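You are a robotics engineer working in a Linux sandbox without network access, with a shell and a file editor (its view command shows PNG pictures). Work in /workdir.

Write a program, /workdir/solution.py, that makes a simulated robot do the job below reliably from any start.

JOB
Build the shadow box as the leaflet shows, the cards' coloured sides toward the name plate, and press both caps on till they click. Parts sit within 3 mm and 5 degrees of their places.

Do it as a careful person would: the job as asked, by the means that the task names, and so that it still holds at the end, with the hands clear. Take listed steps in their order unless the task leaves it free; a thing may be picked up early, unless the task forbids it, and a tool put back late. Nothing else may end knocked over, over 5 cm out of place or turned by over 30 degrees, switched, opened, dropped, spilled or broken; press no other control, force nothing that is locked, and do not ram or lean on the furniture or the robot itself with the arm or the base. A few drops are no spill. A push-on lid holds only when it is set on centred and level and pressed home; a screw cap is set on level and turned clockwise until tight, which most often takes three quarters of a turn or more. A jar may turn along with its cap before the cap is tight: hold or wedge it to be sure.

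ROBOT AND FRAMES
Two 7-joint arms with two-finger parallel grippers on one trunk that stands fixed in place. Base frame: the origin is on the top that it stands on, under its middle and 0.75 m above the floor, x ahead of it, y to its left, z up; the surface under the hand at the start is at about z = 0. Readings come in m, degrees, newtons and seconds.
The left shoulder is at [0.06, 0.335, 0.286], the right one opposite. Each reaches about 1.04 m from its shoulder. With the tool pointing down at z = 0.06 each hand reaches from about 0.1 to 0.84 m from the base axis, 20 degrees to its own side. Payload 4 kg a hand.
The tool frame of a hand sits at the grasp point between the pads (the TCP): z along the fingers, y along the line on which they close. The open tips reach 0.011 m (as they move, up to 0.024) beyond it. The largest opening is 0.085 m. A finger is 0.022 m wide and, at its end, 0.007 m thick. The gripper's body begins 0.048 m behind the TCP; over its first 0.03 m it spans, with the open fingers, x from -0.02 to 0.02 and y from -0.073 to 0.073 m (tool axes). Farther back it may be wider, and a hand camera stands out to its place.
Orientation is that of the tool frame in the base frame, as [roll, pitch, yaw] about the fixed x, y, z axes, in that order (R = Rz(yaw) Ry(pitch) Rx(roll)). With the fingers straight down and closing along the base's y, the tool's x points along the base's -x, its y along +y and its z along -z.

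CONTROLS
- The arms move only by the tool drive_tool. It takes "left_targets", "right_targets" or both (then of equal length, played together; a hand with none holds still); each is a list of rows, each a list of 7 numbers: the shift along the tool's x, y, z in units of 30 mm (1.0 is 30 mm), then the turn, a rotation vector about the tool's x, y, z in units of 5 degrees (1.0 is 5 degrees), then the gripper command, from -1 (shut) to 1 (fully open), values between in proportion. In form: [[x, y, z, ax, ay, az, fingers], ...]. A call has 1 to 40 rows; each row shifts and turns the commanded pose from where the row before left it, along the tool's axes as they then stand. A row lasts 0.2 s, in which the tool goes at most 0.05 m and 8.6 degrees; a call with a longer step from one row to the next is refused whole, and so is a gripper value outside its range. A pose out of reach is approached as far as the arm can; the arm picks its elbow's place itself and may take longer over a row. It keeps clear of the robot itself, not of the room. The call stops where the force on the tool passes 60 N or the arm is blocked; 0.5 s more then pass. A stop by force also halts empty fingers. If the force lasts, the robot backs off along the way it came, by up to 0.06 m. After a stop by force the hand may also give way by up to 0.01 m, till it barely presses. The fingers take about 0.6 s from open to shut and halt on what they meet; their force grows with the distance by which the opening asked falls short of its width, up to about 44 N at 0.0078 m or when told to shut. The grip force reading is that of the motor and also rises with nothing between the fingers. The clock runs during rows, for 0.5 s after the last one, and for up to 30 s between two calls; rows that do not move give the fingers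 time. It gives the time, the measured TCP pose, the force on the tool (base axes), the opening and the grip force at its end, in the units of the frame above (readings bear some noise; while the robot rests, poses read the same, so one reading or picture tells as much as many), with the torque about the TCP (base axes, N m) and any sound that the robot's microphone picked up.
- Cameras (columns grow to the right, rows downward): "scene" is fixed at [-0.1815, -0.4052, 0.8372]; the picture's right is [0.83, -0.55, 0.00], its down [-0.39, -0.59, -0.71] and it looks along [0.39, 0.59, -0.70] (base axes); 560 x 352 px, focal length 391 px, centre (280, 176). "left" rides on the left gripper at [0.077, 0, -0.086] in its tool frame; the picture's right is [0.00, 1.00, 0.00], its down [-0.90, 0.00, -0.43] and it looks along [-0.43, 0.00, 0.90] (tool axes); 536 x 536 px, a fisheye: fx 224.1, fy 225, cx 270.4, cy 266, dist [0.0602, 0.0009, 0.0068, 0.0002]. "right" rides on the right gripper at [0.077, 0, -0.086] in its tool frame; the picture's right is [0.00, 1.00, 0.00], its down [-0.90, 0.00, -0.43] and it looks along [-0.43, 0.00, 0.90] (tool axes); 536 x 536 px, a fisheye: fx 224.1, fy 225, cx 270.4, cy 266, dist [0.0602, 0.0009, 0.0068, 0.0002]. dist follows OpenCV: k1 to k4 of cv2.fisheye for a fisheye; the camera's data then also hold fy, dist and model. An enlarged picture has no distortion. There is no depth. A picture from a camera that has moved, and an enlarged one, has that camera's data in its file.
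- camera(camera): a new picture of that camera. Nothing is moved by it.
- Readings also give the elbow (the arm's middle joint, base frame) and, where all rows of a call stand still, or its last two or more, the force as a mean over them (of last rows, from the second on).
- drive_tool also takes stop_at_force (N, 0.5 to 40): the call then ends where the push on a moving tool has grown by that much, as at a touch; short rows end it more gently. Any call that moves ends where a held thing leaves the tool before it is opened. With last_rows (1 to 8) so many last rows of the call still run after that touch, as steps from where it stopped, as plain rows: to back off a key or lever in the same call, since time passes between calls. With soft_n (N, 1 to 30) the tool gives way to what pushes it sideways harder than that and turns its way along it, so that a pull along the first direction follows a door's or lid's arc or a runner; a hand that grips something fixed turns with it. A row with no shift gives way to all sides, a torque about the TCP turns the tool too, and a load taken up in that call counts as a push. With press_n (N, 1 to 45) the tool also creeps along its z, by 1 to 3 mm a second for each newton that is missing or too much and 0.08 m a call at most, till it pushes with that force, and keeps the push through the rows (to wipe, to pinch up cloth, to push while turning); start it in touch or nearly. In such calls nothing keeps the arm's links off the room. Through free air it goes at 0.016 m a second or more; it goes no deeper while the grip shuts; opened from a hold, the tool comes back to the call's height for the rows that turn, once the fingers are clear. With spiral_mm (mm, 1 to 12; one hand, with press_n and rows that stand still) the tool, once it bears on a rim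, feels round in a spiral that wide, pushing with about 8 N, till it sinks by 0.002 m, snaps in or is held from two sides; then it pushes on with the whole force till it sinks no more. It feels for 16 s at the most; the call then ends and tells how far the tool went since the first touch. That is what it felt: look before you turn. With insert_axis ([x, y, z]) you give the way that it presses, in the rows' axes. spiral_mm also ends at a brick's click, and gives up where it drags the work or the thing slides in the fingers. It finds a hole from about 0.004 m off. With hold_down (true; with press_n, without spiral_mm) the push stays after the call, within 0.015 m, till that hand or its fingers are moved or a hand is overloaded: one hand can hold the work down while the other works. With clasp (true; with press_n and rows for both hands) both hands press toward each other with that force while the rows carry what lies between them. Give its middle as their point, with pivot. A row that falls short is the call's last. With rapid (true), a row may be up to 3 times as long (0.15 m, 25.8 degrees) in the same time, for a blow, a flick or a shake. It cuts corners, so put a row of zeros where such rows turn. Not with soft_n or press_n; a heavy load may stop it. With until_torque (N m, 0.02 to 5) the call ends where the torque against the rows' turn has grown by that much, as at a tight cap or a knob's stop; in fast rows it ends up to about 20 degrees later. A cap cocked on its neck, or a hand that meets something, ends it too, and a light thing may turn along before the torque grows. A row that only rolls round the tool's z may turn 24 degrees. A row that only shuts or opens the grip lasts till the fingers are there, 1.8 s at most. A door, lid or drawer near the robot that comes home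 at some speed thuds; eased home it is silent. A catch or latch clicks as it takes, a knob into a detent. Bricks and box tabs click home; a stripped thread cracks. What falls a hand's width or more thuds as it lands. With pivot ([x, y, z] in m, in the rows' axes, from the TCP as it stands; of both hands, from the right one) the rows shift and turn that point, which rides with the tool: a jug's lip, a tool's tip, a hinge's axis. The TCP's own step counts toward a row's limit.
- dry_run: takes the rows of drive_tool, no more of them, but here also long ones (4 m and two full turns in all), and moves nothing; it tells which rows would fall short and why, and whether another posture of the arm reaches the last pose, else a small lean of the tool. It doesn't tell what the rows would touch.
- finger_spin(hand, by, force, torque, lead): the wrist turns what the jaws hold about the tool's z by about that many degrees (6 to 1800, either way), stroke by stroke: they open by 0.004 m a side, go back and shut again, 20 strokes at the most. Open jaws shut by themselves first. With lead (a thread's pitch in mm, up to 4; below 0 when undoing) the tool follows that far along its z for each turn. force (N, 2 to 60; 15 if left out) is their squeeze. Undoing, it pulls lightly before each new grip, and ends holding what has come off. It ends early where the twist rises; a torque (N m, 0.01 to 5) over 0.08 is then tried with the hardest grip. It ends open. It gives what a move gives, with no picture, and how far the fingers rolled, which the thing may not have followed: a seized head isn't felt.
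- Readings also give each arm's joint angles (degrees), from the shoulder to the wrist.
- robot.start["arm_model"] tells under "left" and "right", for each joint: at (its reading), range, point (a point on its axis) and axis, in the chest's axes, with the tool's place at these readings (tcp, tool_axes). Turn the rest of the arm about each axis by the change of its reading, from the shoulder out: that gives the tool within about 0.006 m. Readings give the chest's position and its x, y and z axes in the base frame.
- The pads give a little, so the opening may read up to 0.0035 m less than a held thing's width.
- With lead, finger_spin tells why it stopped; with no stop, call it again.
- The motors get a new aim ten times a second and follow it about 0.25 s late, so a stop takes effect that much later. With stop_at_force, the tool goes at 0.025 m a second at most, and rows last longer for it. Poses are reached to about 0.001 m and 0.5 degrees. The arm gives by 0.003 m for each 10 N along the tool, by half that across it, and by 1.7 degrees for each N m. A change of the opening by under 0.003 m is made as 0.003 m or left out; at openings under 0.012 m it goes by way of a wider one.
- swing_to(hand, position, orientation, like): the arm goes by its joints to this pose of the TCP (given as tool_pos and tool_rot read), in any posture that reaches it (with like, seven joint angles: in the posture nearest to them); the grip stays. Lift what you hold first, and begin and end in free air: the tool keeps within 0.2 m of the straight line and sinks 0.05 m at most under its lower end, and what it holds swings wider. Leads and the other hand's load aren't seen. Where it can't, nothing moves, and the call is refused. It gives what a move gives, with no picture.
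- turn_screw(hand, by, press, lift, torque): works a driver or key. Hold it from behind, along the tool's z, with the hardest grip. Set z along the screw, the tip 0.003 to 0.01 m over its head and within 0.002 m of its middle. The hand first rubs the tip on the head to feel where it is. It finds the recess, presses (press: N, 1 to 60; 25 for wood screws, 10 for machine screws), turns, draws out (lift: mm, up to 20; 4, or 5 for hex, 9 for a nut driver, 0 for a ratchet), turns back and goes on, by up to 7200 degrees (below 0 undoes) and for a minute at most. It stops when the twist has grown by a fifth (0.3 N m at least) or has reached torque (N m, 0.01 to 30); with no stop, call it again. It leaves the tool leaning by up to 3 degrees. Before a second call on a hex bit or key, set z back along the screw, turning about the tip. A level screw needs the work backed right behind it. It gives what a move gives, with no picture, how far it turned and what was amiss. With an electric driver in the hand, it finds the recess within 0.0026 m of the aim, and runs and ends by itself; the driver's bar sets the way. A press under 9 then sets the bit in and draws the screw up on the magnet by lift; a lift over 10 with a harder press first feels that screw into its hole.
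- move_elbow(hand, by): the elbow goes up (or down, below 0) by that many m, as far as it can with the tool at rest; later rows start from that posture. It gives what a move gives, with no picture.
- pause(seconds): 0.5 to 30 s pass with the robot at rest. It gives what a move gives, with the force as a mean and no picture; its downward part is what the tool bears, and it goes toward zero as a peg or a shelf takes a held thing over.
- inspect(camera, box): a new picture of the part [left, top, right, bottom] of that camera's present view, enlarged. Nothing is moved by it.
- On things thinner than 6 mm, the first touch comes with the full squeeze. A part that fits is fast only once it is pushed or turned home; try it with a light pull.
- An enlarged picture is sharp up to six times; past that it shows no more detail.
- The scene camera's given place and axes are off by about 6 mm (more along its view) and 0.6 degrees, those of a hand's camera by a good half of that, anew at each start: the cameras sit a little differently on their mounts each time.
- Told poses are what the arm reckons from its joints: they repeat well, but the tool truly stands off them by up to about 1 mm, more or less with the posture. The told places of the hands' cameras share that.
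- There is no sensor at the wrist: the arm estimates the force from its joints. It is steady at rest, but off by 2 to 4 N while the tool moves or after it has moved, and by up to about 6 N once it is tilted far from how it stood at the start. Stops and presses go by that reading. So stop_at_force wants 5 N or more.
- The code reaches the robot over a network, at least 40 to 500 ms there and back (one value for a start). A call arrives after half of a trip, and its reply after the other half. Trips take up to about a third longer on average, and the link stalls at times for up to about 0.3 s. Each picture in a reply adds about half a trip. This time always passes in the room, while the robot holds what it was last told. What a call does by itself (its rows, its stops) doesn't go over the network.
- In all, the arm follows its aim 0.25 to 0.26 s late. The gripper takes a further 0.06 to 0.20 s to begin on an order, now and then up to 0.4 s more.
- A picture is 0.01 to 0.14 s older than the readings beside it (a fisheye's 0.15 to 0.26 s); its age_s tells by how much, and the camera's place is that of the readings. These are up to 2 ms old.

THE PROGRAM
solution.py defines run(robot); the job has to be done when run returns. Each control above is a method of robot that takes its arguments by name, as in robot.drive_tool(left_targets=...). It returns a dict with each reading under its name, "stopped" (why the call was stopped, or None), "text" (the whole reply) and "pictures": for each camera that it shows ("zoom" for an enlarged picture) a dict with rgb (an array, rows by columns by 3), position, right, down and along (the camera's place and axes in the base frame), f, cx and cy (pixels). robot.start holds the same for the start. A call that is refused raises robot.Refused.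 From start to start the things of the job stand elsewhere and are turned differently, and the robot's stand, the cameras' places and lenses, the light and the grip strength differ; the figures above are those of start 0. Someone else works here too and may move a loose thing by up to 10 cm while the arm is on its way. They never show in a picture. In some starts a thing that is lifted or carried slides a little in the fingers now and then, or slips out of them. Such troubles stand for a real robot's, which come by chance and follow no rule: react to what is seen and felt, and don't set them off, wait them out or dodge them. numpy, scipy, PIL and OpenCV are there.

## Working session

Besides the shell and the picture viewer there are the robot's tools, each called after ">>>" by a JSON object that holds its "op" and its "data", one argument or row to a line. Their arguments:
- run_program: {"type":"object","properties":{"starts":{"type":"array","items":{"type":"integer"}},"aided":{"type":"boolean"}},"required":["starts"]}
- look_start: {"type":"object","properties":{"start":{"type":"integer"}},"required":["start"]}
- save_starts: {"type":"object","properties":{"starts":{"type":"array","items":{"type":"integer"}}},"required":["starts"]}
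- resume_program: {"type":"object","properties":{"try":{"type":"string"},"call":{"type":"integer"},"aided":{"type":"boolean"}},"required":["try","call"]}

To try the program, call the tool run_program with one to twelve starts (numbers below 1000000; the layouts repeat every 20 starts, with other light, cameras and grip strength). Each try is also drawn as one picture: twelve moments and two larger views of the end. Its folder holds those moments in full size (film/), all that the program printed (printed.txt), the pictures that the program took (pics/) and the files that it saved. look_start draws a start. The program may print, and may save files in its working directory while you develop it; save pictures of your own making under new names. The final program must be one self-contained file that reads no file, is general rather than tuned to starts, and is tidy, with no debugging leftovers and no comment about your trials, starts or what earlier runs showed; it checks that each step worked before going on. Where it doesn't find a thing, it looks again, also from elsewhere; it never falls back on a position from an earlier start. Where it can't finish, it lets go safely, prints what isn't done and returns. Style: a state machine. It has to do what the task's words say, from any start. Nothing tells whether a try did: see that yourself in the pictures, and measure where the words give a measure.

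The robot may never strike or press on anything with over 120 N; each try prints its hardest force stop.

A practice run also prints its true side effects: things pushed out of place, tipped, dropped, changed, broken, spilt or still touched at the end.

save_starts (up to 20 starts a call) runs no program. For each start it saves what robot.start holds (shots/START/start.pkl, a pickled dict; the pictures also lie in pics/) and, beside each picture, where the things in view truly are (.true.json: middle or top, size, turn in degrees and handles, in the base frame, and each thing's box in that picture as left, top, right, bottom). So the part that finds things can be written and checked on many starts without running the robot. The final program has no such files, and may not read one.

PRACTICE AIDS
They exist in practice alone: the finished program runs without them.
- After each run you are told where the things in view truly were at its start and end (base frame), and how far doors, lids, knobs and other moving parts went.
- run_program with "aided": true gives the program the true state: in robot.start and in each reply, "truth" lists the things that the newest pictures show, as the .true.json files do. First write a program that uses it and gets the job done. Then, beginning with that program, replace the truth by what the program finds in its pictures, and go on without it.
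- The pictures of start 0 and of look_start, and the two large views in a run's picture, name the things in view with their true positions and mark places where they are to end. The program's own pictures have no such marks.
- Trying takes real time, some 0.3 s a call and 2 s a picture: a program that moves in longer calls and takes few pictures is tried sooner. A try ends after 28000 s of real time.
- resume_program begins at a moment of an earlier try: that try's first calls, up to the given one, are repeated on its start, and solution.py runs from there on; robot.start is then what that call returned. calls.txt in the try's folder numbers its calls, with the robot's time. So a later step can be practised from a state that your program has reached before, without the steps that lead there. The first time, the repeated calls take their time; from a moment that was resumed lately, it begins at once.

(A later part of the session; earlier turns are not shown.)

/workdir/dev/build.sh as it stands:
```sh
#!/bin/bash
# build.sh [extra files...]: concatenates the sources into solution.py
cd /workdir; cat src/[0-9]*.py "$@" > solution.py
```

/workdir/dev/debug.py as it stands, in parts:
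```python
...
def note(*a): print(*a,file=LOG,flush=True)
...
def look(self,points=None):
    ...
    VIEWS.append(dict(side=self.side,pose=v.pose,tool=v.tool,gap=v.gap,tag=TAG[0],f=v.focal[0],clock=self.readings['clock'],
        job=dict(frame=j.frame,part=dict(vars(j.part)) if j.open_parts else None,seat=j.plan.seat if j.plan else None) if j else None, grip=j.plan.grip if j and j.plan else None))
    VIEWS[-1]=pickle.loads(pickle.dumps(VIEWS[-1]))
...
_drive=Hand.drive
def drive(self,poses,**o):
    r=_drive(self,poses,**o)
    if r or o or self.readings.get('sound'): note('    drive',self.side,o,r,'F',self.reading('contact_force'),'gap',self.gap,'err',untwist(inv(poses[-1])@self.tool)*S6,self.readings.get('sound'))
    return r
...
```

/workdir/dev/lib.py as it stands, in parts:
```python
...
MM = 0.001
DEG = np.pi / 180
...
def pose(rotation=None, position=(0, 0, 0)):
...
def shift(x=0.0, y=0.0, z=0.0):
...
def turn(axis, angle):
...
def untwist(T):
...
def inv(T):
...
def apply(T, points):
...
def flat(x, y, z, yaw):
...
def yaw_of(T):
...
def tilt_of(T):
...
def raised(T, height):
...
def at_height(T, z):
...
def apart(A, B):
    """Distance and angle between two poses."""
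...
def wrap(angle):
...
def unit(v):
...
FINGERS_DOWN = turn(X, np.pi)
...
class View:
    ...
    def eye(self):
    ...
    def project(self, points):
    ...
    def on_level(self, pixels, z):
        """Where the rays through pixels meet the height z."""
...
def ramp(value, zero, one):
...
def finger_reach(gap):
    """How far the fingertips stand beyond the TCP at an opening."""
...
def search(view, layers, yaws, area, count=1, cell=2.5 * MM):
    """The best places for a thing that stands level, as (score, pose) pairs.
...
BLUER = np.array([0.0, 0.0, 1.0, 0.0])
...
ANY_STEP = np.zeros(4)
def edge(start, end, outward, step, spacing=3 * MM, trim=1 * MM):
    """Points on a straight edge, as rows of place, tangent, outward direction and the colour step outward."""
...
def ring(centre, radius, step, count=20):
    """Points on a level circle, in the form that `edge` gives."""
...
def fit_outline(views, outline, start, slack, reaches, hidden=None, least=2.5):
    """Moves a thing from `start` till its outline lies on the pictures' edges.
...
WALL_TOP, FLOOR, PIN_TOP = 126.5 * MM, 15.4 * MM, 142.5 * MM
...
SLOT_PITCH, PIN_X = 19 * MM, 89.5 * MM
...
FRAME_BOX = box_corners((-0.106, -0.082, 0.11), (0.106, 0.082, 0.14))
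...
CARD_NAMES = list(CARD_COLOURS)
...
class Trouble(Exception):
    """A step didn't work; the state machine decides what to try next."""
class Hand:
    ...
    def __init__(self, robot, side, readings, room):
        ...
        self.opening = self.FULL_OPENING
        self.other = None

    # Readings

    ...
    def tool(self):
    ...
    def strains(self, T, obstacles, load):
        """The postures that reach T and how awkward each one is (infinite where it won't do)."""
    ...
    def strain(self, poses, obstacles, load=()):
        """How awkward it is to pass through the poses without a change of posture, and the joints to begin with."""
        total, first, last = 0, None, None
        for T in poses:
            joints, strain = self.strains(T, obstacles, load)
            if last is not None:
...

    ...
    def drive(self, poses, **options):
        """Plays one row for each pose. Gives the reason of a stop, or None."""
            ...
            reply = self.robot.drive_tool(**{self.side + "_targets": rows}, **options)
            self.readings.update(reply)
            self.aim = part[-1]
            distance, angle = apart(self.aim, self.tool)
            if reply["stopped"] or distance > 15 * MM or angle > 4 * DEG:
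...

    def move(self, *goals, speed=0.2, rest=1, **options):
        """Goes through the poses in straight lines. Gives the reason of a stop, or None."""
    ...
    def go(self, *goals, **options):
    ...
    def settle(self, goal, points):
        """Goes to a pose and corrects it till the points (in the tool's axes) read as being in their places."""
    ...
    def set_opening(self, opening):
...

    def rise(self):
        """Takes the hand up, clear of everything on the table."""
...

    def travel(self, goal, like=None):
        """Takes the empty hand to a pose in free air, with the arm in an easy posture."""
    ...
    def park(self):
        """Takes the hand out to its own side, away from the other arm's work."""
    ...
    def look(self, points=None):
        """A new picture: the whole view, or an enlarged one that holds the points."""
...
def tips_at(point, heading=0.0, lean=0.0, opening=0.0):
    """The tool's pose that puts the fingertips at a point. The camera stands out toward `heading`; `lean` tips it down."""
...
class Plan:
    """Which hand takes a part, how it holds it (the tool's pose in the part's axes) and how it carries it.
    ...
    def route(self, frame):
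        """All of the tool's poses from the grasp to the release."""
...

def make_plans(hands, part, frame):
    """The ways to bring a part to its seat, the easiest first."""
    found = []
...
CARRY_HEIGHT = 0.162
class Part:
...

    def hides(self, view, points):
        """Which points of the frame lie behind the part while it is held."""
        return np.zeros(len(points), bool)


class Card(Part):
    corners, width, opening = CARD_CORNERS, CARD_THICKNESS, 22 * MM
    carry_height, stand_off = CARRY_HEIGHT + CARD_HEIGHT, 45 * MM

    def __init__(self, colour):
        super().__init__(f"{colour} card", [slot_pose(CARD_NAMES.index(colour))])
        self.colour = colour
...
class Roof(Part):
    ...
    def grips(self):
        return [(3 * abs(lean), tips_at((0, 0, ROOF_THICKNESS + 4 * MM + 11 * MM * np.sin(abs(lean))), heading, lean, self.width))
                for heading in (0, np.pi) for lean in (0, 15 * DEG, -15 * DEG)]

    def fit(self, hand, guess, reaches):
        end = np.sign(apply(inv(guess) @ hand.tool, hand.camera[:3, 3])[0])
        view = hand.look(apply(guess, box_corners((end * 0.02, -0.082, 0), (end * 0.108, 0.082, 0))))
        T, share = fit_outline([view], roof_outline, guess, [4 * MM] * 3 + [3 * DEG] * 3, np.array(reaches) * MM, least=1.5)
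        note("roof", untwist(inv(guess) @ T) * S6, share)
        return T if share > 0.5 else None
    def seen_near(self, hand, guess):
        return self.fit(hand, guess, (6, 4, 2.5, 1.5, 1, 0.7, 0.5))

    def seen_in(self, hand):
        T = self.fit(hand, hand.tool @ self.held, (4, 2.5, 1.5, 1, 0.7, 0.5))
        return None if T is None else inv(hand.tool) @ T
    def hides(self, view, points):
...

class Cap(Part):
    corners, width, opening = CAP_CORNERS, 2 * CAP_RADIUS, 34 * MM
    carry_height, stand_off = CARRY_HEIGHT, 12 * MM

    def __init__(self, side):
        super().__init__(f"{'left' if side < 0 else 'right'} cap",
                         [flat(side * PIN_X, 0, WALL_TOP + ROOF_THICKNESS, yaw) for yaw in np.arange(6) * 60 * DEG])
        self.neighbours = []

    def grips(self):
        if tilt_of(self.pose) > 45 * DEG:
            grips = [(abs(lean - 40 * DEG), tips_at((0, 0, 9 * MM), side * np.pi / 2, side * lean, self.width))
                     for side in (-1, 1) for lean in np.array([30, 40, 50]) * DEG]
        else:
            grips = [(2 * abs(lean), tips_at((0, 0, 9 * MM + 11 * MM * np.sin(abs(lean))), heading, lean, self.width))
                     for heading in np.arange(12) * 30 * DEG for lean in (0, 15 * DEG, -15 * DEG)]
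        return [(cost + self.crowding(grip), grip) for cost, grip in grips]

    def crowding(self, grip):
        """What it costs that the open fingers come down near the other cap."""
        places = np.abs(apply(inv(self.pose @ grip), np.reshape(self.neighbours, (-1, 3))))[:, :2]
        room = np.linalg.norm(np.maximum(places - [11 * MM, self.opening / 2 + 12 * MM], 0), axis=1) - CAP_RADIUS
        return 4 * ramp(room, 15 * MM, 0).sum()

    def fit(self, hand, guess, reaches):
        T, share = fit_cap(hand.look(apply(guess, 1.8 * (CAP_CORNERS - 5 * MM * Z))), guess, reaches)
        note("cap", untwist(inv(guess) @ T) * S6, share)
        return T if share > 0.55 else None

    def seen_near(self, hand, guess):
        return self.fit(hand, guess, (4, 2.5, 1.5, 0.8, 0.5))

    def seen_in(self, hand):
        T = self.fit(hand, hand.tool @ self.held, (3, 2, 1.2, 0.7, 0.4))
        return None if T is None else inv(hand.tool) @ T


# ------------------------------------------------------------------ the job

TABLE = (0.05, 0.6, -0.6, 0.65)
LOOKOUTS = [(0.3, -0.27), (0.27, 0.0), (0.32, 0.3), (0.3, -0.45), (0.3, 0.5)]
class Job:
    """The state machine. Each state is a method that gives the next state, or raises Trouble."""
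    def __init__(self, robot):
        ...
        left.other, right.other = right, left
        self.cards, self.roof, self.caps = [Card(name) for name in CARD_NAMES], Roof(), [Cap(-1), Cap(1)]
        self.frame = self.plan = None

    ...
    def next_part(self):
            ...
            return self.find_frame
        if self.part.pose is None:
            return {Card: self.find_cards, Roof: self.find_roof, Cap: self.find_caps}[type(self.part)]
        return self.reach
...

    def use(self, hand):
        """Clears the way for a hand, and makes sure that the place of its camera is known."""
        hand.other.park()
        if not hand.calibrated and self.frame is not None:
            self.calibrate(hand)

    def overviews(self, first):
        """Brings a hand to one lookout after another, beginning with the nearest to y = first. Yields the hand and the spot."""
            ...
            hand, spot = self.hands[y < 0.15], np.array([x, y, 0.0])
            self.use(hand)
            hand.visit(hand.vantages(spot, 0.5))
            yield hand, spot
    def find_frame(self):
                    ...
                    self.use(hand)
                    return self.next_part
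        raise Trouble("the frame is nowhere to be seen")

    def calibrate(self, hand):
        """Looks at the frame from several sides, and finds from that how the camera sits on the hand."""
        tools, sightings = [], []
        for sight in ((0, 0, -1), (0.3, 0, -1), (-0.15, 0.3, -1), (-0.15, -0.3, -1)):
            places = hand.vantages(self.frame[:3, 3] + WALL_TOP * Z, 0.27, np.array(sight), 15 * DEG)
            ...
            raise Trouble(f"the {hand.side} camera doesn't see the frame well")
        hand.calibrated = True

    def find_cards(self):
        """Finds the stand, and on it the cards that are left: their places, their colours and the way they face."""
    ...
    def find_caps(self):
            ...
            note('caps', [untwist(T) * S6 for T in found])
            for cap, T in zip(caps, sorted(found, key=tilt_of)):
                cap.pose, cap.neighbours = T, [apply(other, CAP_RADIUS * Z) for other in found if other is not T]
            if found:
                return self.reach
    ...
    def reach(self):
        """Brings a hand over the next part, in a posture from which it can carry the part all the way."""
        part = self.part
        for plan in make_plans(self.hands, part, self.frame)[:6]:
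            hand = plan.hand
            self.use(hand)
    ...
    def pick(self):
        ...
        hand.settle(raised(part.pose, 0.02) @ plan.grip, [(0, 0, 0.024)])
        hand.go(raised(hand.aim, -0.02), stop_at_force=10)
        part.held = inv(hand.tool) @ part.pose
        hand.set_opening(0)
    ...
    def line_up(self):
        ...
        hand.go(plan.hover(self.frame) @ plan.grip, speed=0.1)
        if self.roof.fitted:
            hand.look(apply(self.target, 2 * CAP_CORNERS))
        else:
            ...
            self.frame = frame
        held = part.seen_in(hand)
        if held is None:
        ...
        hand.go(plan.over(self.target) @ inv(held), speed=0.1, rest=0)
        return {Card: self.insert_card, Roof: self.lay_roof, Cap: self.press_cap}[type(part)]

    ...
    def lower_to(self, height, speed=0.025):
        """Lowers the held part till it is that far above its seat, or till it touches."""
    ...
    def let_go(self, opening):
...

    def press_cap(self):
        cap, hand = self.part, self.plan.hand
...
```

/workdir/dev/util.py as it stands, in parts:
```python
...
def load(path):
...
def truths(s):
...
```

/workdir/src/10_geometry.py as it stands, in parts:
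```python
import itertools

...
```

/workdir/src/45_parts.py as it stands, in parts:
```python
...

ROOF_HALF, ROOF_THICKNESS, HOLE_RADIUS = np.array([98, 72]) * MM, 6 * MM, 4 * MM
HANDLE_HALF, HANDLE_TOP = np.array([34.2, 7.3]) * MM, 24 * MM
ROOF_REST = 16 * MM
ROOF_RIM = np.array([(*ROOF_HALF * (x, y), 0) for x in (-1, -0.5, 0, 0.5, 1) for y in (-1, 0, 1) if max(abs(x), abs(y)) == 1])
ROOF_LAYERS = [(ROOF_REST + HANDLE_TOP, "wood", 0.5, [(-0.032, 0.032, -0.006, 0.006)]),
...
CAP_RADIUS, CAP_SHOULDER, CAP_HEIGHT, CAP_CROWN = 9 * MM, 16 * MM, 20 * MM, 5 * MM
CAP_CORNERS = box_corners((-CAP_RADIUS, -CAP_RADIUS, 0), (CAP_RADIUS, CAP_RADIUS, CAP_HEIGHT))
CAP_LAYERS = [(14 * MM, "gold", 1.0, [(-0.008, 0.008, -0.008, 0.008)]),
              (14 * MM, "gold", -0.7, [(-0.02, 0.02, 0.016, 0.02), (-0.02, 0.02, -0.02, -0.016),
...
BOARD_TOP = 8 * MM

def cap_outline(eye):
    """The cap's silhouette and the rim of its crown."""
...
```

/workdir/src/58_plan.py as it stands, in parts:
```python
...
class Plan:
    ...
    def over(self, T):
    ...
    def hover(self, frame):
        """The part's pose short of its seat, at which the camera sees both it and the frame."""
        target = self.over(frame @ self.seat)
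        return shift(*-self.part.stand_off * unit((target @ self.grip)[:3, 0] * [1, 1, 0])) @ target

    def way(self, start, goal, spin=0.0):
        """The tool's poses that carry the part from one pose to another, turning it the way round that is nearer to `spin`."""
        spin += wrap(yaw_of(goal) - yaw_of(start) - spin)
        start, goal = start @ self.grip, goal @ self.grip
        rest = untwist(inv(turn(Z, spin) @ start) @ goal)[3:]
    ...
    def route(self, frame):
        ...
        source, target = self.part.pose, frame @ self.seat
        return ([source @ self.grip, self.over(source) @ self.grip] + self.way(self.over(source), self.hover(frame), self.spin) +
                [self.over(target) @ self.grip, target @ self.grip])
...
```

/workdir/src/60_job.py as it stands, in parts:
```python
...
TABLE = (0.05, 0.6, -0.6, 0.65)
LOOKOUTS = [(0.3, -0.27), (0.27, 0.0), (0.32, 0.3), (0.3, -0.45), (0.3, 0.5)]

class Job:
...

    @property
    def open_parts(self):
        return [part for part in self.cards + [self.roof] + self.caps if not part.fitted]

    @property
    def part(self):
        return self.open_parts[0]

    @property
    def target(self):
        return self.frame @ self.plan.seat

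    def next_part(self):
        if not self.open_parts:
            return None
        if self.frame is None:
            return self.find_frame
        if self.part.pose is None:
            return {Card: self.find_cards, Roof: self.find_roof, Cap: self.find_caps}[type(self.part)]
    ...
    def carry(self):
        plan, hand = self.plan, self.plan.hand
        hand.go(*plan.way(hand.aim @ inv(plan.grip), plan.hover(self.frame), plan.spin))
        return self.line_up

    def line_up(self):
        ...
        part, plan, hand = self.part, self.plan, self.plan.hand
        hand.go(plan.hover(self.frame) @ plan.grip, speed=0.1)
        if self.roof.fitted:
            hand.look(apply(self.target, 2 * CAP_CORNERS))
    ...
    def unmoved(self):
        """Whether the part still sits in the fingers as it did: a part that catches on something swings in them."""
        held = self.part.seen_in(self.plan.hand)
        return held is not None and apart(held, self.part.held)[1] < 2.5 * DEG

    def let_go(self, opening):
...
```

View /tmp/m.png

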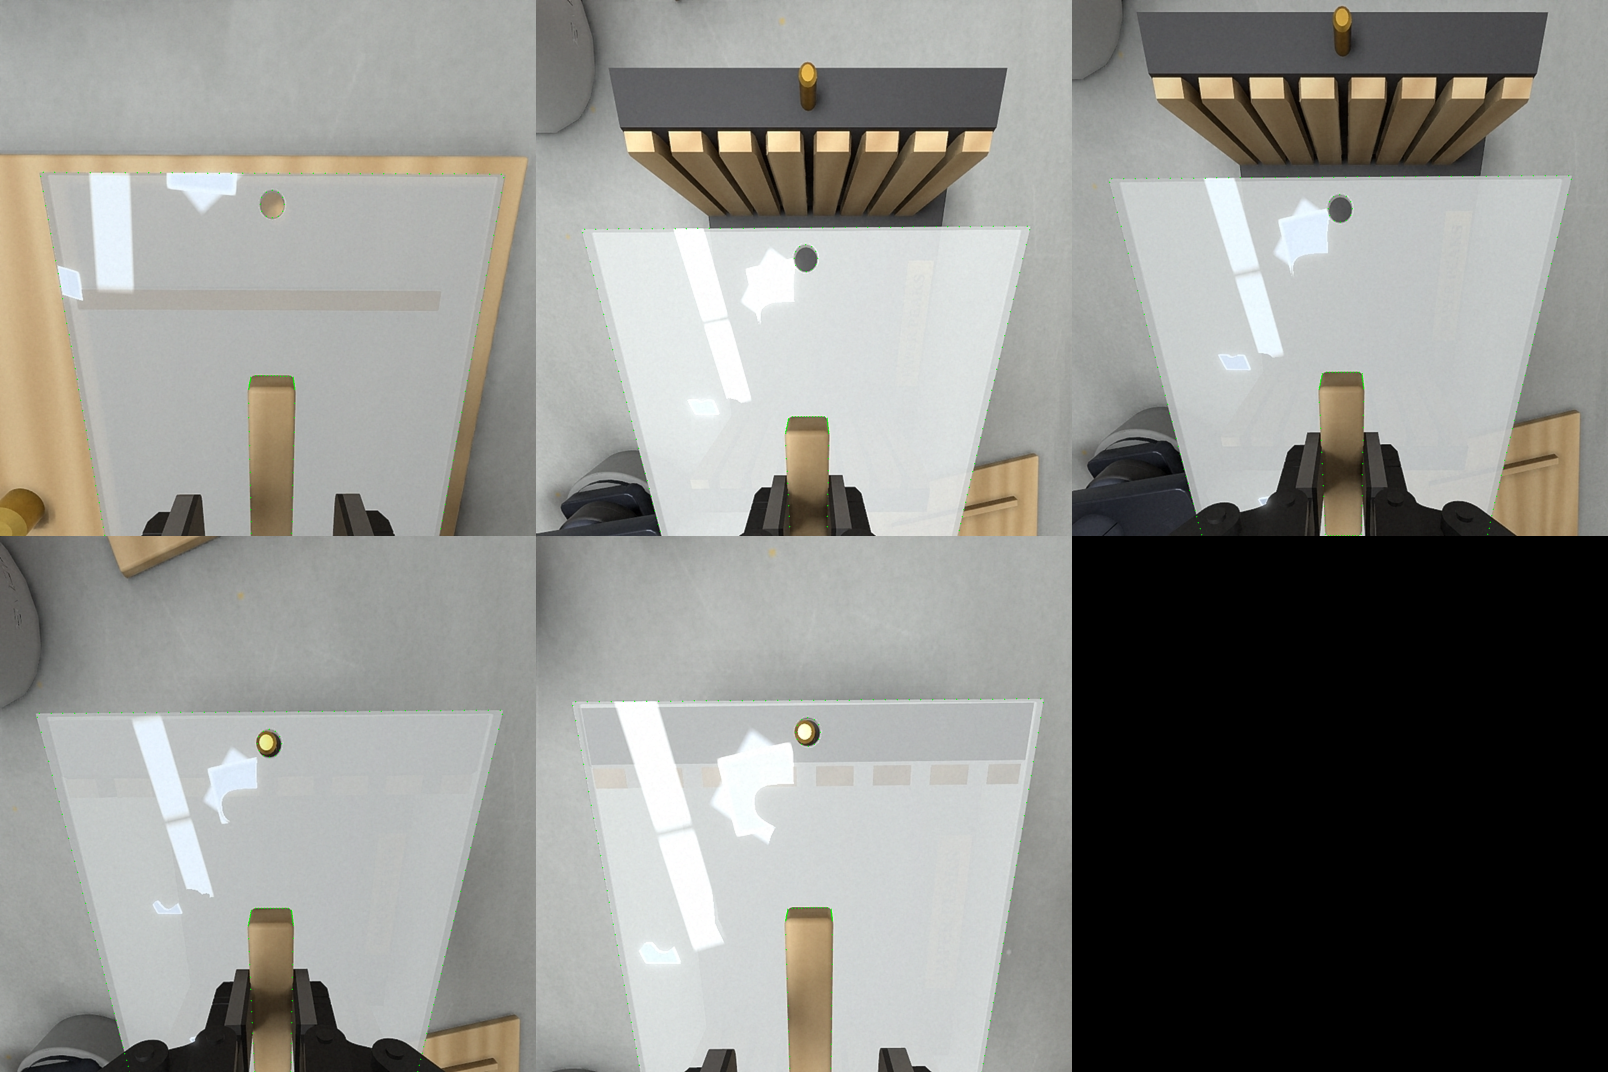

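```bash
cd /workdir
python - <<'EOF'
s=open('/workdir/src/45_parts.py').read()
s=s.replace("np.array([98, 72]) * MM, 6 * MM, 4 * MM","np.array([98, 72]) * MM, 6 * MM, 3.9 * MM").replace("np.array([34.2, 7.3])","np.array([34, 7.7])")
i=s.index("def cap_outline(eye):")
s=s[:i]+'''def turned_outline(eye, radius, shoulder, crown, height):
    """The silhouette of a brass cylinder with a bevelled top, and the rim of its crown."""
    profile = [(0, 0), (radius, 0), (radius, shoulder), (crown, height), (0, height)]
    outward = ring(0 * Z, 1, ANY_STEP, 40)[:, 6:9]
    normals = [unit(outward * (z1 - z0) + Z * (r0 - r1)) for (r0, z0), (r1, z1) in zip(profile, profile[1:])]
    facing = [np.sum(normal * (eye - outward * r - Z * z), 1) > 0 for normal, (r, z) in zip(normals, profile)]
    edges = []
    for i in (1, 2, 3):
        rim = ring(profile[i][1] * Z, profile[i][0], BLUER, 40)
        rim[:, 6:9] = np.where(facing[i][:, None], normals[i - 1], normals[i])
        edges.append(rim[facing[i - 1] != facing[i]])
    edges.append(ring(height * Z, crown, ANY_STEP, 40)[facing[2] & facing[3]])
    if np.hypot(*eye[:2]) > 2 * radius:
        for side in (-1, 1):
            angle = np.arctan2(eye[1], eye[0]) + side * np.arccos(radius / np.hypot(*eye[:2]))
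            out = np.array([np.cos(angle), np.sin(angle), 0])
            edges.append(edge(radius * out, radius * out + shoulder * Z, out, BLUER, radius / 6))
    return np.vstack(edges)


def cap_outline(eye):
    return turned_outline(eye, CAP_RADIUS, CAP_SHOULDER, CAP_CROWN, CAP_HEIGHT)


def pin_outline(eye):
    """The part of a pin that stands above the roof."""
    edges = turned_outline(eye, 3 * MM, PIN_TOP - ROOF_TOP - 2 * MM, 2 * MM, PIN_TOP - ROOF_TOP)
    return edges[edges[:, 2] > 0.5 * MM]


def fit_cap(view, guess, reaches, tilt=4 * DEG, sideways=4 * MM):
    return fit_outline([view], cap_outline, guess, [sideways, sideways, 4 * MM, tilt, tilt, 0], np.array(reaches) * MM, least=2.0)


def lock_cap(view, spot):
    """The pose of the cap at a spot, standing or lying, on the table or on the board. None where no cap fits.

    The y axis of a lying cap points up.
    """
    x, y = spot[:2]
    found = search(view, CAP_LAYERS, [0], (x - 0.05, x + 0.05, y - 0.05, y + 0.05), count=2, cell=MM)
    middle = max(found, key=lambda hit: hit[0] - 20 * np.hypot(hit[1][0, 3] - x, hit[1][1, 3] - y))[1][:3, 3] + CAP_LAYERS[0][0] * Z
    fits = []
    for ground in (0, BOARD_TOP):
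        centre = shift(*view.on_level(view.project(middle), ground + CAP_RADIUS))
        lying = [turn(Z, heading) @ turn(Y, np.pi / 2) for heading in np.arange(0, 360, 30) * DEG]
        fits += [fit_cap(view, centre @ R @ shift(z=-CAP_RADIUS), (3, 2, 1.2, 0.7, 0.5), 12 * DEG) for R in lying]
        fits += [fit_cap(view, centre @ shift(z=-CAP_RADIUS), (first, 2, 1.2, 0.7, 0.5)) for first in (2, 4)]
    T, share = max(fits, key=lambda fit: fit[1])
    note('cap shares', sorted(round(float(f[1]), 2) for f in fits)[::-1][:6])
    if share < 0.55:
        return None
    axis = T[:3, 2]
    up = unit(np.cross(axis, X if tilt_of(T) < 45 * DEG else np.cross(Z, axis)))
    return pose(np.column_stack([np.cross(up, axis), up, axis]), T[:3, 3])
'''
s=s.replace("ROOF_REST = 16 * MM\n","ROOF_REST, ROOF_TOP = 16 * MM, WALL_TOP + ROOF_THICKNESS\n")
open('/workdir/src/45_parts.py','w').write(s)

s=open('/workdir/src/58_plan.py').read()
i=s.index("def make_plans")
s=s[:i]+'''def make_plans(hands, part, frame, count=6):
    """The easiest ways to bring a part to a seat, the best first."""
    drafts, found = [], []
    for hand in hands:
        obstacles = hand.obstacles(False)
        for cost, grip in part.grips():
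            at_source = hand.strain([part.pose @ grip], obstacles)[0]
            for seat in part.seats if np.isfinite(at_source) else ():
                at_ends = max(at_source, hand.strain([frame @ seat @ grip], obstacles)[0])
                spin = wrap(yaw_of(frame @ seat) - yaw_of(part.pose))
                for spin, detour in itertools.product((spin, spin - np.copysign(2 * np.pi, spin)), (0, 0.08)):
                    extra = cost + 0.03 * abs(spin) + detour + 0.15 * hand.parked
                    drafts.append((at_ends + extra, extra, obstacles, Plan(hand, part, grip, seat, spin, detour)))
    for least, extra, obstacles, plan in sorted(drafts, key=lambda draft: draft[0]):
        if np.isinf(least) or sum(total <= least for total, _ in found) >= count:
            break
        strain, plan.joints = plan.hand.strain(plan.route(frame), obstacles, apply(inv(plan.grip), part.corners))
        if np.isfinite(strain):
            found.append((strain + extra, plan))
    return [plan for _, plan in sorted(found, key=lambda entry: entry[0])[:count]]
'''
open('/workdir/src/58_plan.py','w').write(s)

s=open('/workdir/src/55_hand.py').read()
s=s.replace('''        for T in poses:
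            joints, strain = self.strains(T, obstacles, load)''','''        for T in poses:
            joints, strain = self.strains(T, obstacles, () if first is None else load)''')
s=s.replace('''"""How awkward it is to pass through the poses without a change of posture, and the joints to begin with."""''','''"""How awkward it is to pass through the poses in one posture, and the joints to begin with.

        The load is taken up at the first pose.
        """''')
s=s.replace("        self.other = None\n","        self.other = None\n        self.heard = \"\"\n")
s=s.replace('''            self.readings.update(reply)
            self.aim = part[-1]''','''            self.readings.update(reply)
            self.heard += str(reply.get("heard", ""))
            self.aim = part[-1]''')
s=s.replace('''    def rise(self):''','''    def press(self, force):
        """Pushes along the fingers till that force is reached, and takes the push off again. Gives the pose at the full push."""
        self.drive([self.aim] * 10, press_n=force)
        deepest = self.tool
        self.move(self.aim @ shift(z=-0.01 - 0.7 * MM * force), speed=0.06)
        self.aim = self.tool
        return deepest

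    def rise(self):''')
open('/workdir/src/55_hand.py','w').write(s)

s=open('/workdir/src/59_kinds.py').read()
s=s.replace("ROOF_THICKNESS + 4 * MM + 11 * MM","ROOF_THICKNESS + 2.5 * MM + 11 * MM")
i=s.index("class Cap(Part):")
s=s[:i]+'''class Cap(Part):
    corners, width, opening = CAP_CORNERS, 2 * CAP_RADIUS, 27 * MM
    carry_height, stand_off = CARRY_HEIGHT, 12 * MM

    def __init__(self, name):
        super().__init__(name, [flat(x, 0, ROOF_TOP, yaw) for x in (-PIN_X, PIN_X) for yaw in np.arange(6) * 60 * DEG])
        self.twin = None

    def grips(self):
        if tilt_of(self.pose) > 45 * DEG:
            grips = [(abs(lean - 40 * DEG), tips_at((0, 11 * MM * np.cos(lean) - 7 * MM, 11 * MM * np.sin(lean)),
                                                    side * np.pi / 2, side * lean, self.width))
                     for side in (-1, 1) for lean in np.array([30, 40, 50, 60]) * DEG]
        else:
            grips = [(2 * abs(lean), tips_at((0, 0, 4 * MM * (1 + np.sin(abs(lean)))), heading, lean, self.width) @
                      shift(x=-7 * MM * np.sign(lean)))
                     for heading in np.arange(12) * 30 * DEG for lean in np.array([0, 20, -20, 35, -35, 45, -45]) * DEG]
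        return [(cost + self.crowding(grip), grip) for cost, grip in grips]

    def crowding(self, grip):
        """What it costs that the open fingers come down near the other cap."""
        if self.twin.pose is None:
            return 0.0
        x, y, z = apply(inv(self.pose @ grip) @ self.twin.pose, CAP_RADIUS * Z)
        beyond = [abs(x) - 11 * MM, abs(y) - self.opening / 2 - 12 * MM, z - finger_reach(self.opening)]
        return 4 * ramp(np.linalg.norm(np.maximum(beyond, 0)) - CAP_RADIUS, 15 * MM, 0)

    def fit(self, hand, guess, starts, **slack):
        view = hand.look(apply(guess, 1.8 * (CAP_CORNERS - 5 * MM * Z)))
        T, share = max((fit_cap(view, start, (3, 2, 1.2, 0.7, 0.4), **slack) for start in starts), key=lambda fit: fit[1])
        note("cap", untwist(inv(guess) @ T) * S6, share)
        return T if share > 0.55 else None

    def seen_near(self, hand, guess):
        return self.fit(hand, guess, [shift(*step) @ guess for step in 4 * MM * np.array([0 * X, X, -X, Y, -Y, Z, -Z])])

    def seen_in(self, hand):
        guess = hand.tool @ self.held
        T = self.fit(hand, guess, [guess, raised(guess, -5 * MM)], sideways=0.8 * MM)
        return None if T is None else inv(hand.tool) @ T

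    def frame_seen(self, hand, frame, seat):
        guess = frame @ seat
        view = hand.look(apply(guess, 2 * CAP_CORNERS))
        T, share = fit_outline([view], pin_outline, guess, [3 * MM, 3 * MM, 0, 0, 0, 0], np.array([4, 2.5, 1.5, 0.8, 0.5]) * MM)
        note("pin", untwist(inv(guess) @ T) * S6, share)
        return T @ inv(seat) if share > 0.55 else None
'''
s=s.replace('''    def hides(self, view, points):
        """Which points of the frame lie behind the part while it is held."""
        return np.zeros(len(points), bool)
''','''    def hides(self, view, points):
        """Which points of the frame lie behind the part while it is held."""
        return np.zeros(len(points), bool)

    def frame_seen(self, hand, frame, seat):
        """The frame's pose as the hand that carries the part sees it, or None if it isn't near the pose given."""
        T, share = fit_outline([hand.look(apply(frame, FRAME_BOX))], frame_outline, frame, [3 * MM, 3 * MM, 0, 0, 0, 2 * DEG],
                               np.array([3, 1.5, 0.8, 0.5]) * MM, self.hides)
        note('frame', untwist(inv(frame) @ T) * S6, share)
        return T if share > 0.7 else None
''')
s=s.replace('''    def fit(self, hand, guess, reaches):
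        end =''','''    def fit(self, hand, guess, drops):
        end =''')
s=s.replace('''        T, share = fit_outline([view], roof_outline, guess, [4 * MM] * 3 + [3 * DEG] * 3, np.array(reaches) * MM, least=1.5)
''','''        T, share = max((fit_outline([view], roof_outline, raised(guess, -drop * MM), [4 * MM] * 3 + [3 * DEG] * 3,
                                    np.array([first, 2.5, 1.5, 1, 0.7, 0.5]) * MM, least=1.5) for drop in drops for first in (2.5, 6)),
                       key=lambda fit: fit[1])
''')
s=s.replace("self.fit(hand, guess, (6, 4, 2.5, 1.5, 1, 0.7, 0.5))","self.fit(hand, guess, (0, -5, 5))").replace("self.fit(hand, hand.tool @ self.held, (4, 2.5, 1.5, 1, 0.7, 0.5))","self.fit(hand, hand.tool @ self.held, (0, 5, 10))")
open('/workdir/src/59_kinds.py','w').write(s)

s=open('/workdir/src/60_job.py').read()
s=s.replace('''        self.cards, self.roof, self.caps = [Card(name) for name in CARD_NAMES], Roof(), [Cap(-1), Cap(1)]
''','''        self.cards, self.roof = [Card(name) for name in CARD_NAMES], Roof()
        self.caps = first, second = Cap("first cap"), Cap("second cap")
        first.twin, second.twin = second, first
''')
s=s.replace('''    def use(self, hand):
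        """Clears the way for a hand, and makes sure that the place of its camera is known."""
        hand.other.park()
        if not hand.calibrated and self.frame is not None:
            self.calibrate(hand)

''','')
s=s.replace('''                    self.use(hand)
                    return self.next_part''','''                    return self.calibrate''').replace("self.use(hand)","hand.other.park()")
s=s.replace('''        if self.part.pose is None:
            return {''','''        if not all(hand.calibrated for hand in self.hands):
            return self.calibrate
        if self.part.pose is None:
            return {''').replace("                    return self.calibrate\n","                    return self.next_part\n")
s=s.replace('''    def calibrate(self, hand):
        """Looks at the frame from several sides, and finds from that how the camera sits on the hand."""
        tools, sightings = [], []
''','''    def calibrate(self):
        """Looks at the frame from several sides, and finds from that how the camera sits on the hand."""
        hand = min(self.hands, key=lambda hand: (hand.calibrated, hand.parked))
        hand.other.park()
        tools, sightings = [], []
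''').replace('''        hand.calibrated = True
''','''        hand.calibrated = True
        return self.next_part
''')
s=s.replace('''            for cap, T in zip(caps, sorted(found, key=tilt_of)):
                cap.pose, cap.neighbours = T, [apply(other, CAP_RADIUS * Z) for other in found if other is not T]
''','''            for cap, T in itertools.zip_longest(caps, sorted(found, key=tilt_of)):
                cap.pose = T
''')
s=s.replace('''        part = self.part
        for plan in make_plans(self.hands, part, self.frame)[:6]:''','''        part = self.part
        self.room.parts_end = max(self.room.parts_end, part.pose[0, 3] + 0.04)
        for plan in make_plans(self.hands, part, self.frame):''')
s=s.replace('''        hand.go(raised(hand.aim, -0.02), stop_at_force=10)
        part.held''','''        if hand.move(raised(hand.aim, -0.02), speed=0.02, stop_at_force=8):
            if hand.tool[2, 3] > (part.pose @ plan.grip)[2, 3] + 6 * MM:
                raise Trouble(f"something is in the fingers' way at the {part.name}")
            hand.go(raised(hand.aim, 1.5 * MM))
        part.held''')
i=s.index("        if self.roof.fitted:\n            hand.look"); j=s.index("        held = part.seen_in(hand)")
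s=s[:i]+'''        frame = part.frame_seen(hand, self.frame, plan.seat)
        if frame is None:
            raise Trouble("the frame isn't where it was")
        self.frame = frame
'''+s[j:]
s=s.replace("Cap: self.press_cap}","Cap: self.set_cap}")
i=s.index("    def press_cap(self):")
s=s[:i]+'''    def set_cap(self):
        cap, hand = self.part, self.plan.hand
        hand.heard = hand.other.heard = ""
        hand.settle(raised(self.target, PIN_TOP - ROOF_TOP + 5 * MM) @ inv(cap.held), [cap.held[:3, 3]])
        if not self.lower_to(2.5 * MM, 0.01):
            raise Trouble(f"the {cap.name} catches on its pin")
        self.let_go(cap.opening)
        return self.press_cap

    def press_cap(self):
        """Presses the cap home with the shut fingertips, harder and harder till it clicks."""
        cap, crown = self.part, apply(self.target, CAP_HEIGHT * Z)
        choices = []
        for hand, heading, lean in itertools.product(self.hands, np.arange(12) * 30 * DEG, np.array([0, 10, -10]) * DEG):
            T = tips_at(crown, heading, lean)
            strain = hand.strain([raised(T, 0.05), T], hand.obstacles(False))[0]
            choices.append((strain + 3 * abs(lean) + hand.parked + 0.1 * apart(hand.aim, T)[1], hand, T))
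        _, hand, T = min(choices, key=lambda choice: choice[0])
        hand.other.park()
        hand.opening = 0.0
        hand.travel(raised(T, 0.03))
        seen = cap.seen_near(hand, self.target)
        if seen is None or apart(at_height(seen, ROOF_TOP), self.target)[0] > 3 * MM or tilt_of(seen) > 15 * DEG:
            raise Trouble(f"the {cap.name} isn't on its pin")
        for force in (15, 25, 35):
            hand.settle(raised(T, 8 * MM), [(0, 0, finger_reach(0))])
            hand.move(raised(hand.aim, -10 * MM), speed=0.01, stop_at_force=6)
            height = hand.press(force)[2, 3] - T[2, 3]
            note('press', force, height * 1e3, hand.heard)
            if "snap" in hand.heard + hand.other.heard:
                break
        else:
            raise Trouble(f"the {cap.name} doesn't click")
        hand.go(raised(T, 0.03))
        cap.seen_near(hand, self.target)
        cap.fitted, cap.pose = True, None
        cap.twin.seats = [seat for seat in cap.twin.seats if seat[0, 3] * self.plan.seat[0, 3] < 0]
        return self.next_part
'''
open('/workdir/src/60_job.py','w').write(s)
s=open('/workdir/dev/debug.py').read()
s=s.replace("dict(vars(j.part))","{k:x for k,x in vars(j.part).items() if k not in('twin','seats')}")
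s=s.replace("    r=_drive(self,poses,**o)\n","    h=self.heard; r=_drive(self,poses,**o)\n").replace("self.readings.get('sound')","self.heard[len(h):]")
s=s.replace("note('    drive',self.side,o,r,","note('    drive',self.side,o,r and r[:90],")
open('/workdir/dev/debug.py','w').write(s)
EOF
cat > dev/t_plan.py <<'EOF'
import sys,pickle,time; sys.path.insert(0,'dev')
from util import *; from lib import *; import lib
S6=np.array([1e3,1e3,1e3,57.3,57.3,57.3]); np.set_printoptions(suppress=True,linewidth=170,precision=0)
class R: pass
for s in range(20):
    r=R(); r.start=pickle.load(open(f'shots/{s}/start.pkl','rb')); job=Job(r); T=truths(s)
    g=lambda n:[t for t in T if n in t['name']]
    f=g('frame')[0]; frame=flat(*f['centre'][:2],0,f['yaw']*DEG)@shift(y=0.011)
    st=g('card stand'); job.room.parts_end=max(st[0]['centre'][0]+0.15,frame[0,3]+0.1)
    out=[]
    items=[(job.roof,flat(*t['centre'][:2],ROOF_REST,t['yaw']*DEG)) for t in g('frosted')[:1]]
    caps=[]
    for t in g('pin cap'):
        if t['centre'][2]<0.0095: caps.append(shift(*t['centre'])@turn(Z,0.05)@turn(X,np.pi/2)@shift(z=-0.01))
        else: caps.append(shift(*t['centre'])@shift(z=-0.01))
    for c,p in zip(job.caps,caps): c.pose=p
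    items+=list(zip(job.caps,caps))
    for part,p in items:
      part.pose=p; job.room.parts_end=max(job.room.parts_end,p[0,3]+0.04); seats=part.seats
      for sub in ([seats] if part is job.roof else [seats[:6],seats[6:]]):
        part.seats=sub; t=time.time(); P=make_plans(job.hands,part,frame)
        if not P: out.append(f'{part.name[:4]} NONE'); continue
        pl=P[0]; sr=pl.hand.strain(pl.route(frame),pl.hand.obstacles(False))[0]
        out.append(f"{part.name[:4]} {pl.hand.side[0]} l{tilt_of(pl.grip@FINGERS_DOWN)/DEG:.0f} s{sr:.1f} n{len(P)}")
    print(s,' | '.join(out),f'{time.time()-t:.1f}')
EOF
dev/build.sh && (cat solution.py; echo "def note(*a): pass"; echo "S6=np.array([1e3,1e3,1e3,57.3,57.3,57.3])") > dev/lib.py && python dev/t_plan.py
```

```text
0 roof r l0 s0.0 n6 | firs l l0 s0.0 n6 | firs l l0 s0.4 n6 | seco l l0 s0.0 n6 | seco l l0 s0.4 n6 0.3
1 roof r l0 s0.0 n6 | firs l l0 s0.0 n6 | firs l l0 s0.0 n6 | seco r l0 s0.0 n6 | seco r l0 s0.0 n6 0.3
2 roof l l0 s0.0 n6 | firs l l0 s0.0 n6 | firs l l0 s0.0 n6 | seco l l0 s0.0 n6 | seco l l0 s0.0 n6 0.3
3 roof l l0 s0.1 n6 | firs l l0 s0.3 n6 | firs l l0 s0.3 n6 | seco l l0 s0.8 n6 | seco l l0 s0.8 n6 0.4
4 roof r l0 s0.0 n6 | firs l l0 s0.0 n6 | firs l l0 s0.1 n6 | seco l l20 s0.0 n6 | seco l l20 s0.0 n6 0.5
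5 roof r l0 s0.4 n6 | firs l l0 s0.0 n6 | firs l l0 s0.4 n6 | seco l l0 s0.5 n6 | seco l l0 s0.5 n6 0.5
6 roof r l0 s0.3 n6 | firs l l0 s0.0 n6 | firs l l0 s0.0 n6 | seco l l0 s0.0 n6 | seco l l0 s0.0 n6 0.3
7 roof r l0 s0.0 n6 | firs l l0 s0.0 n6 | firs l l0 s0.0 n6 | seco l l0 s0.0 n6 | seco l l0 s0.0 n6 0.4
8 roof l l0 s0.0 n6 | firs l l0 s0.0 n6 | firs l l0 s0.2 n6 | seco r l40 s0.3 n6 | seco r l50 s0.3 n6 0.2
9 roof r l0 s0.2 n6 | firs l l0 s0.1 n6 | firs l l0 s0.0 n6 | seco l l0 s0.1 n6 | seco l l0 s0.0 n6 0.3
10 roof l l0 s0.0 n6 | firs l l0 s0.0 n6 | firs l l0 s0.0 n6 | seco l l0 s0.1 n6 | seco l l0 s0.1 n6 0.2
11 roof l l0 s0.0 n6 | firs l l0 s0.0 n6 | firs l l0 s0.0 n6 | seco l l0 s0.1 n6 | seco l l0 s0.1 n6 0.2
12 roof l l0 s0.0 n6 | firs l l0 s0.1 n6 | firs l l0 s0.1 n6 | seco l l20 s0.0 n6 | seco l l20 s0.0 n6 0.1
13 roof l l0 s0.1 n6 | firs l l0 s0.0 n6 | firs l l0 s0.0 n6 | seco l l0 s0.0 n6 | seco l l0 s0.0 n6 0.3
14 roof l l0 s0.0 n6 | firs l l0 s0.0 n6 | firs l l0 s0.0 n6 | seco r l0 s0.5 n6 | seco r l0 s0.5 n6 0.4
15 roof r l0 s0.0 n6 | firs l l0 s0.2 n6 | firs l l0 s0.2 n6 | seco r l0 s0.5 n6 | seco r l0 s0.5 n6 0.2
16 roof l l0 s0.0 n6 | firs l l0 s0.1 n6 | firs l l0 s0.1 n6 | seco l l0 s0.0 n6 | seco l l0 s0.0 n6 0.3
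17 roof r l0 s0.0 n6 | firs l l0 s0.1 n6 | firs l l0 s0.1 n6 | seco r l0 s0.6 n6 | seco r l0 s0.6 n6 0.2
18 roof l l0 s0.1 n6 | firs r l0 s0.3 n6 | firs l l0 s0.0 n6 | seco l l0 s0.5 n6 | seco l l0 s0.0 n6 0.3
19 roof l l0 s0.0 n6 | firs l l0 s0.0 n6 | firs r l0 s0.1 n6 | seco l l0 s0.0 n6 | seco r l0 s0.1 n6 0.4
```

```bash
cd /workdir && python - <<'EOF'
s=open('/workdir/src/58_plan.py').read()
s=s.replace('''        target = self.over(frame @ self.seat)
        return shift(*-self.part.stand_off * unit((target @ self.grip)[:3, 0] * [1, 1, 0])) @ target
''','''        target = self.over(frame @ self.seat)
        stand_off = self.part.stand_off * (1, 1.3, 0.8)[self.part.troubles % 3]
        return shift(*-stand_off * unit((target @ self.grip)[:3, 0] * [1, 1, 0])) @ target
''')
s=s.replace('''    def way(self, start, goal, spin=0.0):
        """The tool's poses that carry the part from one pose to another, turning it the way round that is nearer to `spin`."""
        spin += wrap(yaw_of(goal) - yaw_of(start) - spin)
''','''    def way(self, start, goal, back=False):
        """The tool's poses that carry the part from one pose to another, turning it the planned way round."""
        half = -self.spin / 2 if back else self.spin / 2
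        spin = half + wrap(yaw_of(goal) - yaw_of(start) - half)
''').replace("self.hover(frame), self.spin) +","self.hover(frame)) +")
open('/workdir/src/58_plan.py','w').write(s)

s=open('/workdir/src/60_job.py').read()
s=s.replace('''        hand.go(*plan.way(hand.aim @ inv(plan.grip), plan.hover(self.frame), plan.spin))
''','''        hand.go(*plan.way(hand.aim @ inv(plan.grip), plan.hover(self.frame) @ inv(self.part.held) @ inv(plan.grip)))
''').replace('''        hand.go(plan.hover(self.frame) @ plan.grip, speed=0.1)
''','')
s=s.replace('''        held = self.part.seen_in(self.plan.hand)
        return held is not None and apart(held, self.part.held)[1] < 2.5 * DEG
''','''        before, now = self.part.held, self.part.seen_in(self.plan.hand)
        self.part.held = before if now is None or apart(before, now)[1] < 2.5 * DEG else now
        return now is not None and self.part.held is before
''')
s=s.replace('''    def next_part(self):''','''    @property
    def holding(self):
        return self.part.held is not None and self.plan.hand.gap > self.part.width / 2

    def run(self):
        state = self.next_part
        while state is not None:
            try:
                step(state)
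                state = state()
            except Trouble as trouble:
                print(f"{self.part.name}: {trouble}")
                note(traceback.format_exc())
                self.part.troubles += 1
                state = None if self.part.troubles > PATIENCE else self.draw_back if self.holding else self.look_again
        self.wind_up()

    def next_part(self):''')
s=s.replace("LOOKOUTS =","PATIENCE = 6\nLOOKOUTS =")
s+='''
    # Recovering and ending

    def draw_back(self):
        """Lifts the held part clear, to try again."""
        hand = self.plan.hand
        lowest = apply(hand.aim @ self.part.held, self.part.corners)[:, 2].min()
        hand.go(raised(hand.aim, max(0.0, CARRY_HEIGHT - lowest)), speed=0.08)
        return self.carry

    def look_again(self):
        """With empty fingers: takes the hands up and forgets where the part was."""
        self.part.pose = self.part.held = None
        for hand in self.hands:
            hand.opening = max(hand.opening, self.part.opening)
            hand.rise()
        return self.next_part

    def put_back(self):
        part, plan, hand = self.part, self.plan, self.plan.hand
        self.draw_back()
        hand.go(*plan.way(hand.aim @ inv(plan.grip), plan.over(part.pose) @ inv(part.held) @ inv(plan.grip), back=True))
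        hand.move(raised(part.pose, MM) @ inv(part.held), speed=0.1, stop_at_force=7)

    def wind_up(self):
        """Sets down what is still held, takes the hands clear and tells what is left undone."""
        if self.open_parts and self.holding:
            with contextlib.suppress(Trouble):
                self.put_back()
            self.plan.hand.set_opening(self.part.opening)
        for hand in self.hands:
            hand.rise()
        if self.open_parts:
            print("Not fitted:", ", ".join(part.name for part in self.open_parts))
        else:
            print("The shadow box is built, and both caps have clicked.")


def run(robot):
    Job(robot).run()
'''
open('/workdir/src/60_job.py','w').write(s)
s=open('/workdir/src/10_geometry.py').read()
s=s.replace("import itertools","import contextlib\nimport itertools")
open('/workdir/src/10_geometry.py','w').write(s)
EOF
cat > dev/exp4.py <<'EOF'
SKIP=0
def step(state):
    job=JOB[0]; TAG[0]=state.__name__; note(TAG[0],job.part.name if job.open_parts else '',job.hands[0].readings['clock'])
def run(robot):
    job=Job(robot); JOB[0]=job
    for c in job.cards[:SKIP]: c.fitted=True
    job.run()
EOF
dev/build.sh dev/debug.py dev/exp4.py; cd /tmp && python -c "
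import sys; sys.path.insert(0,'/workdir'); import solution"
```

```text
(no output)
```

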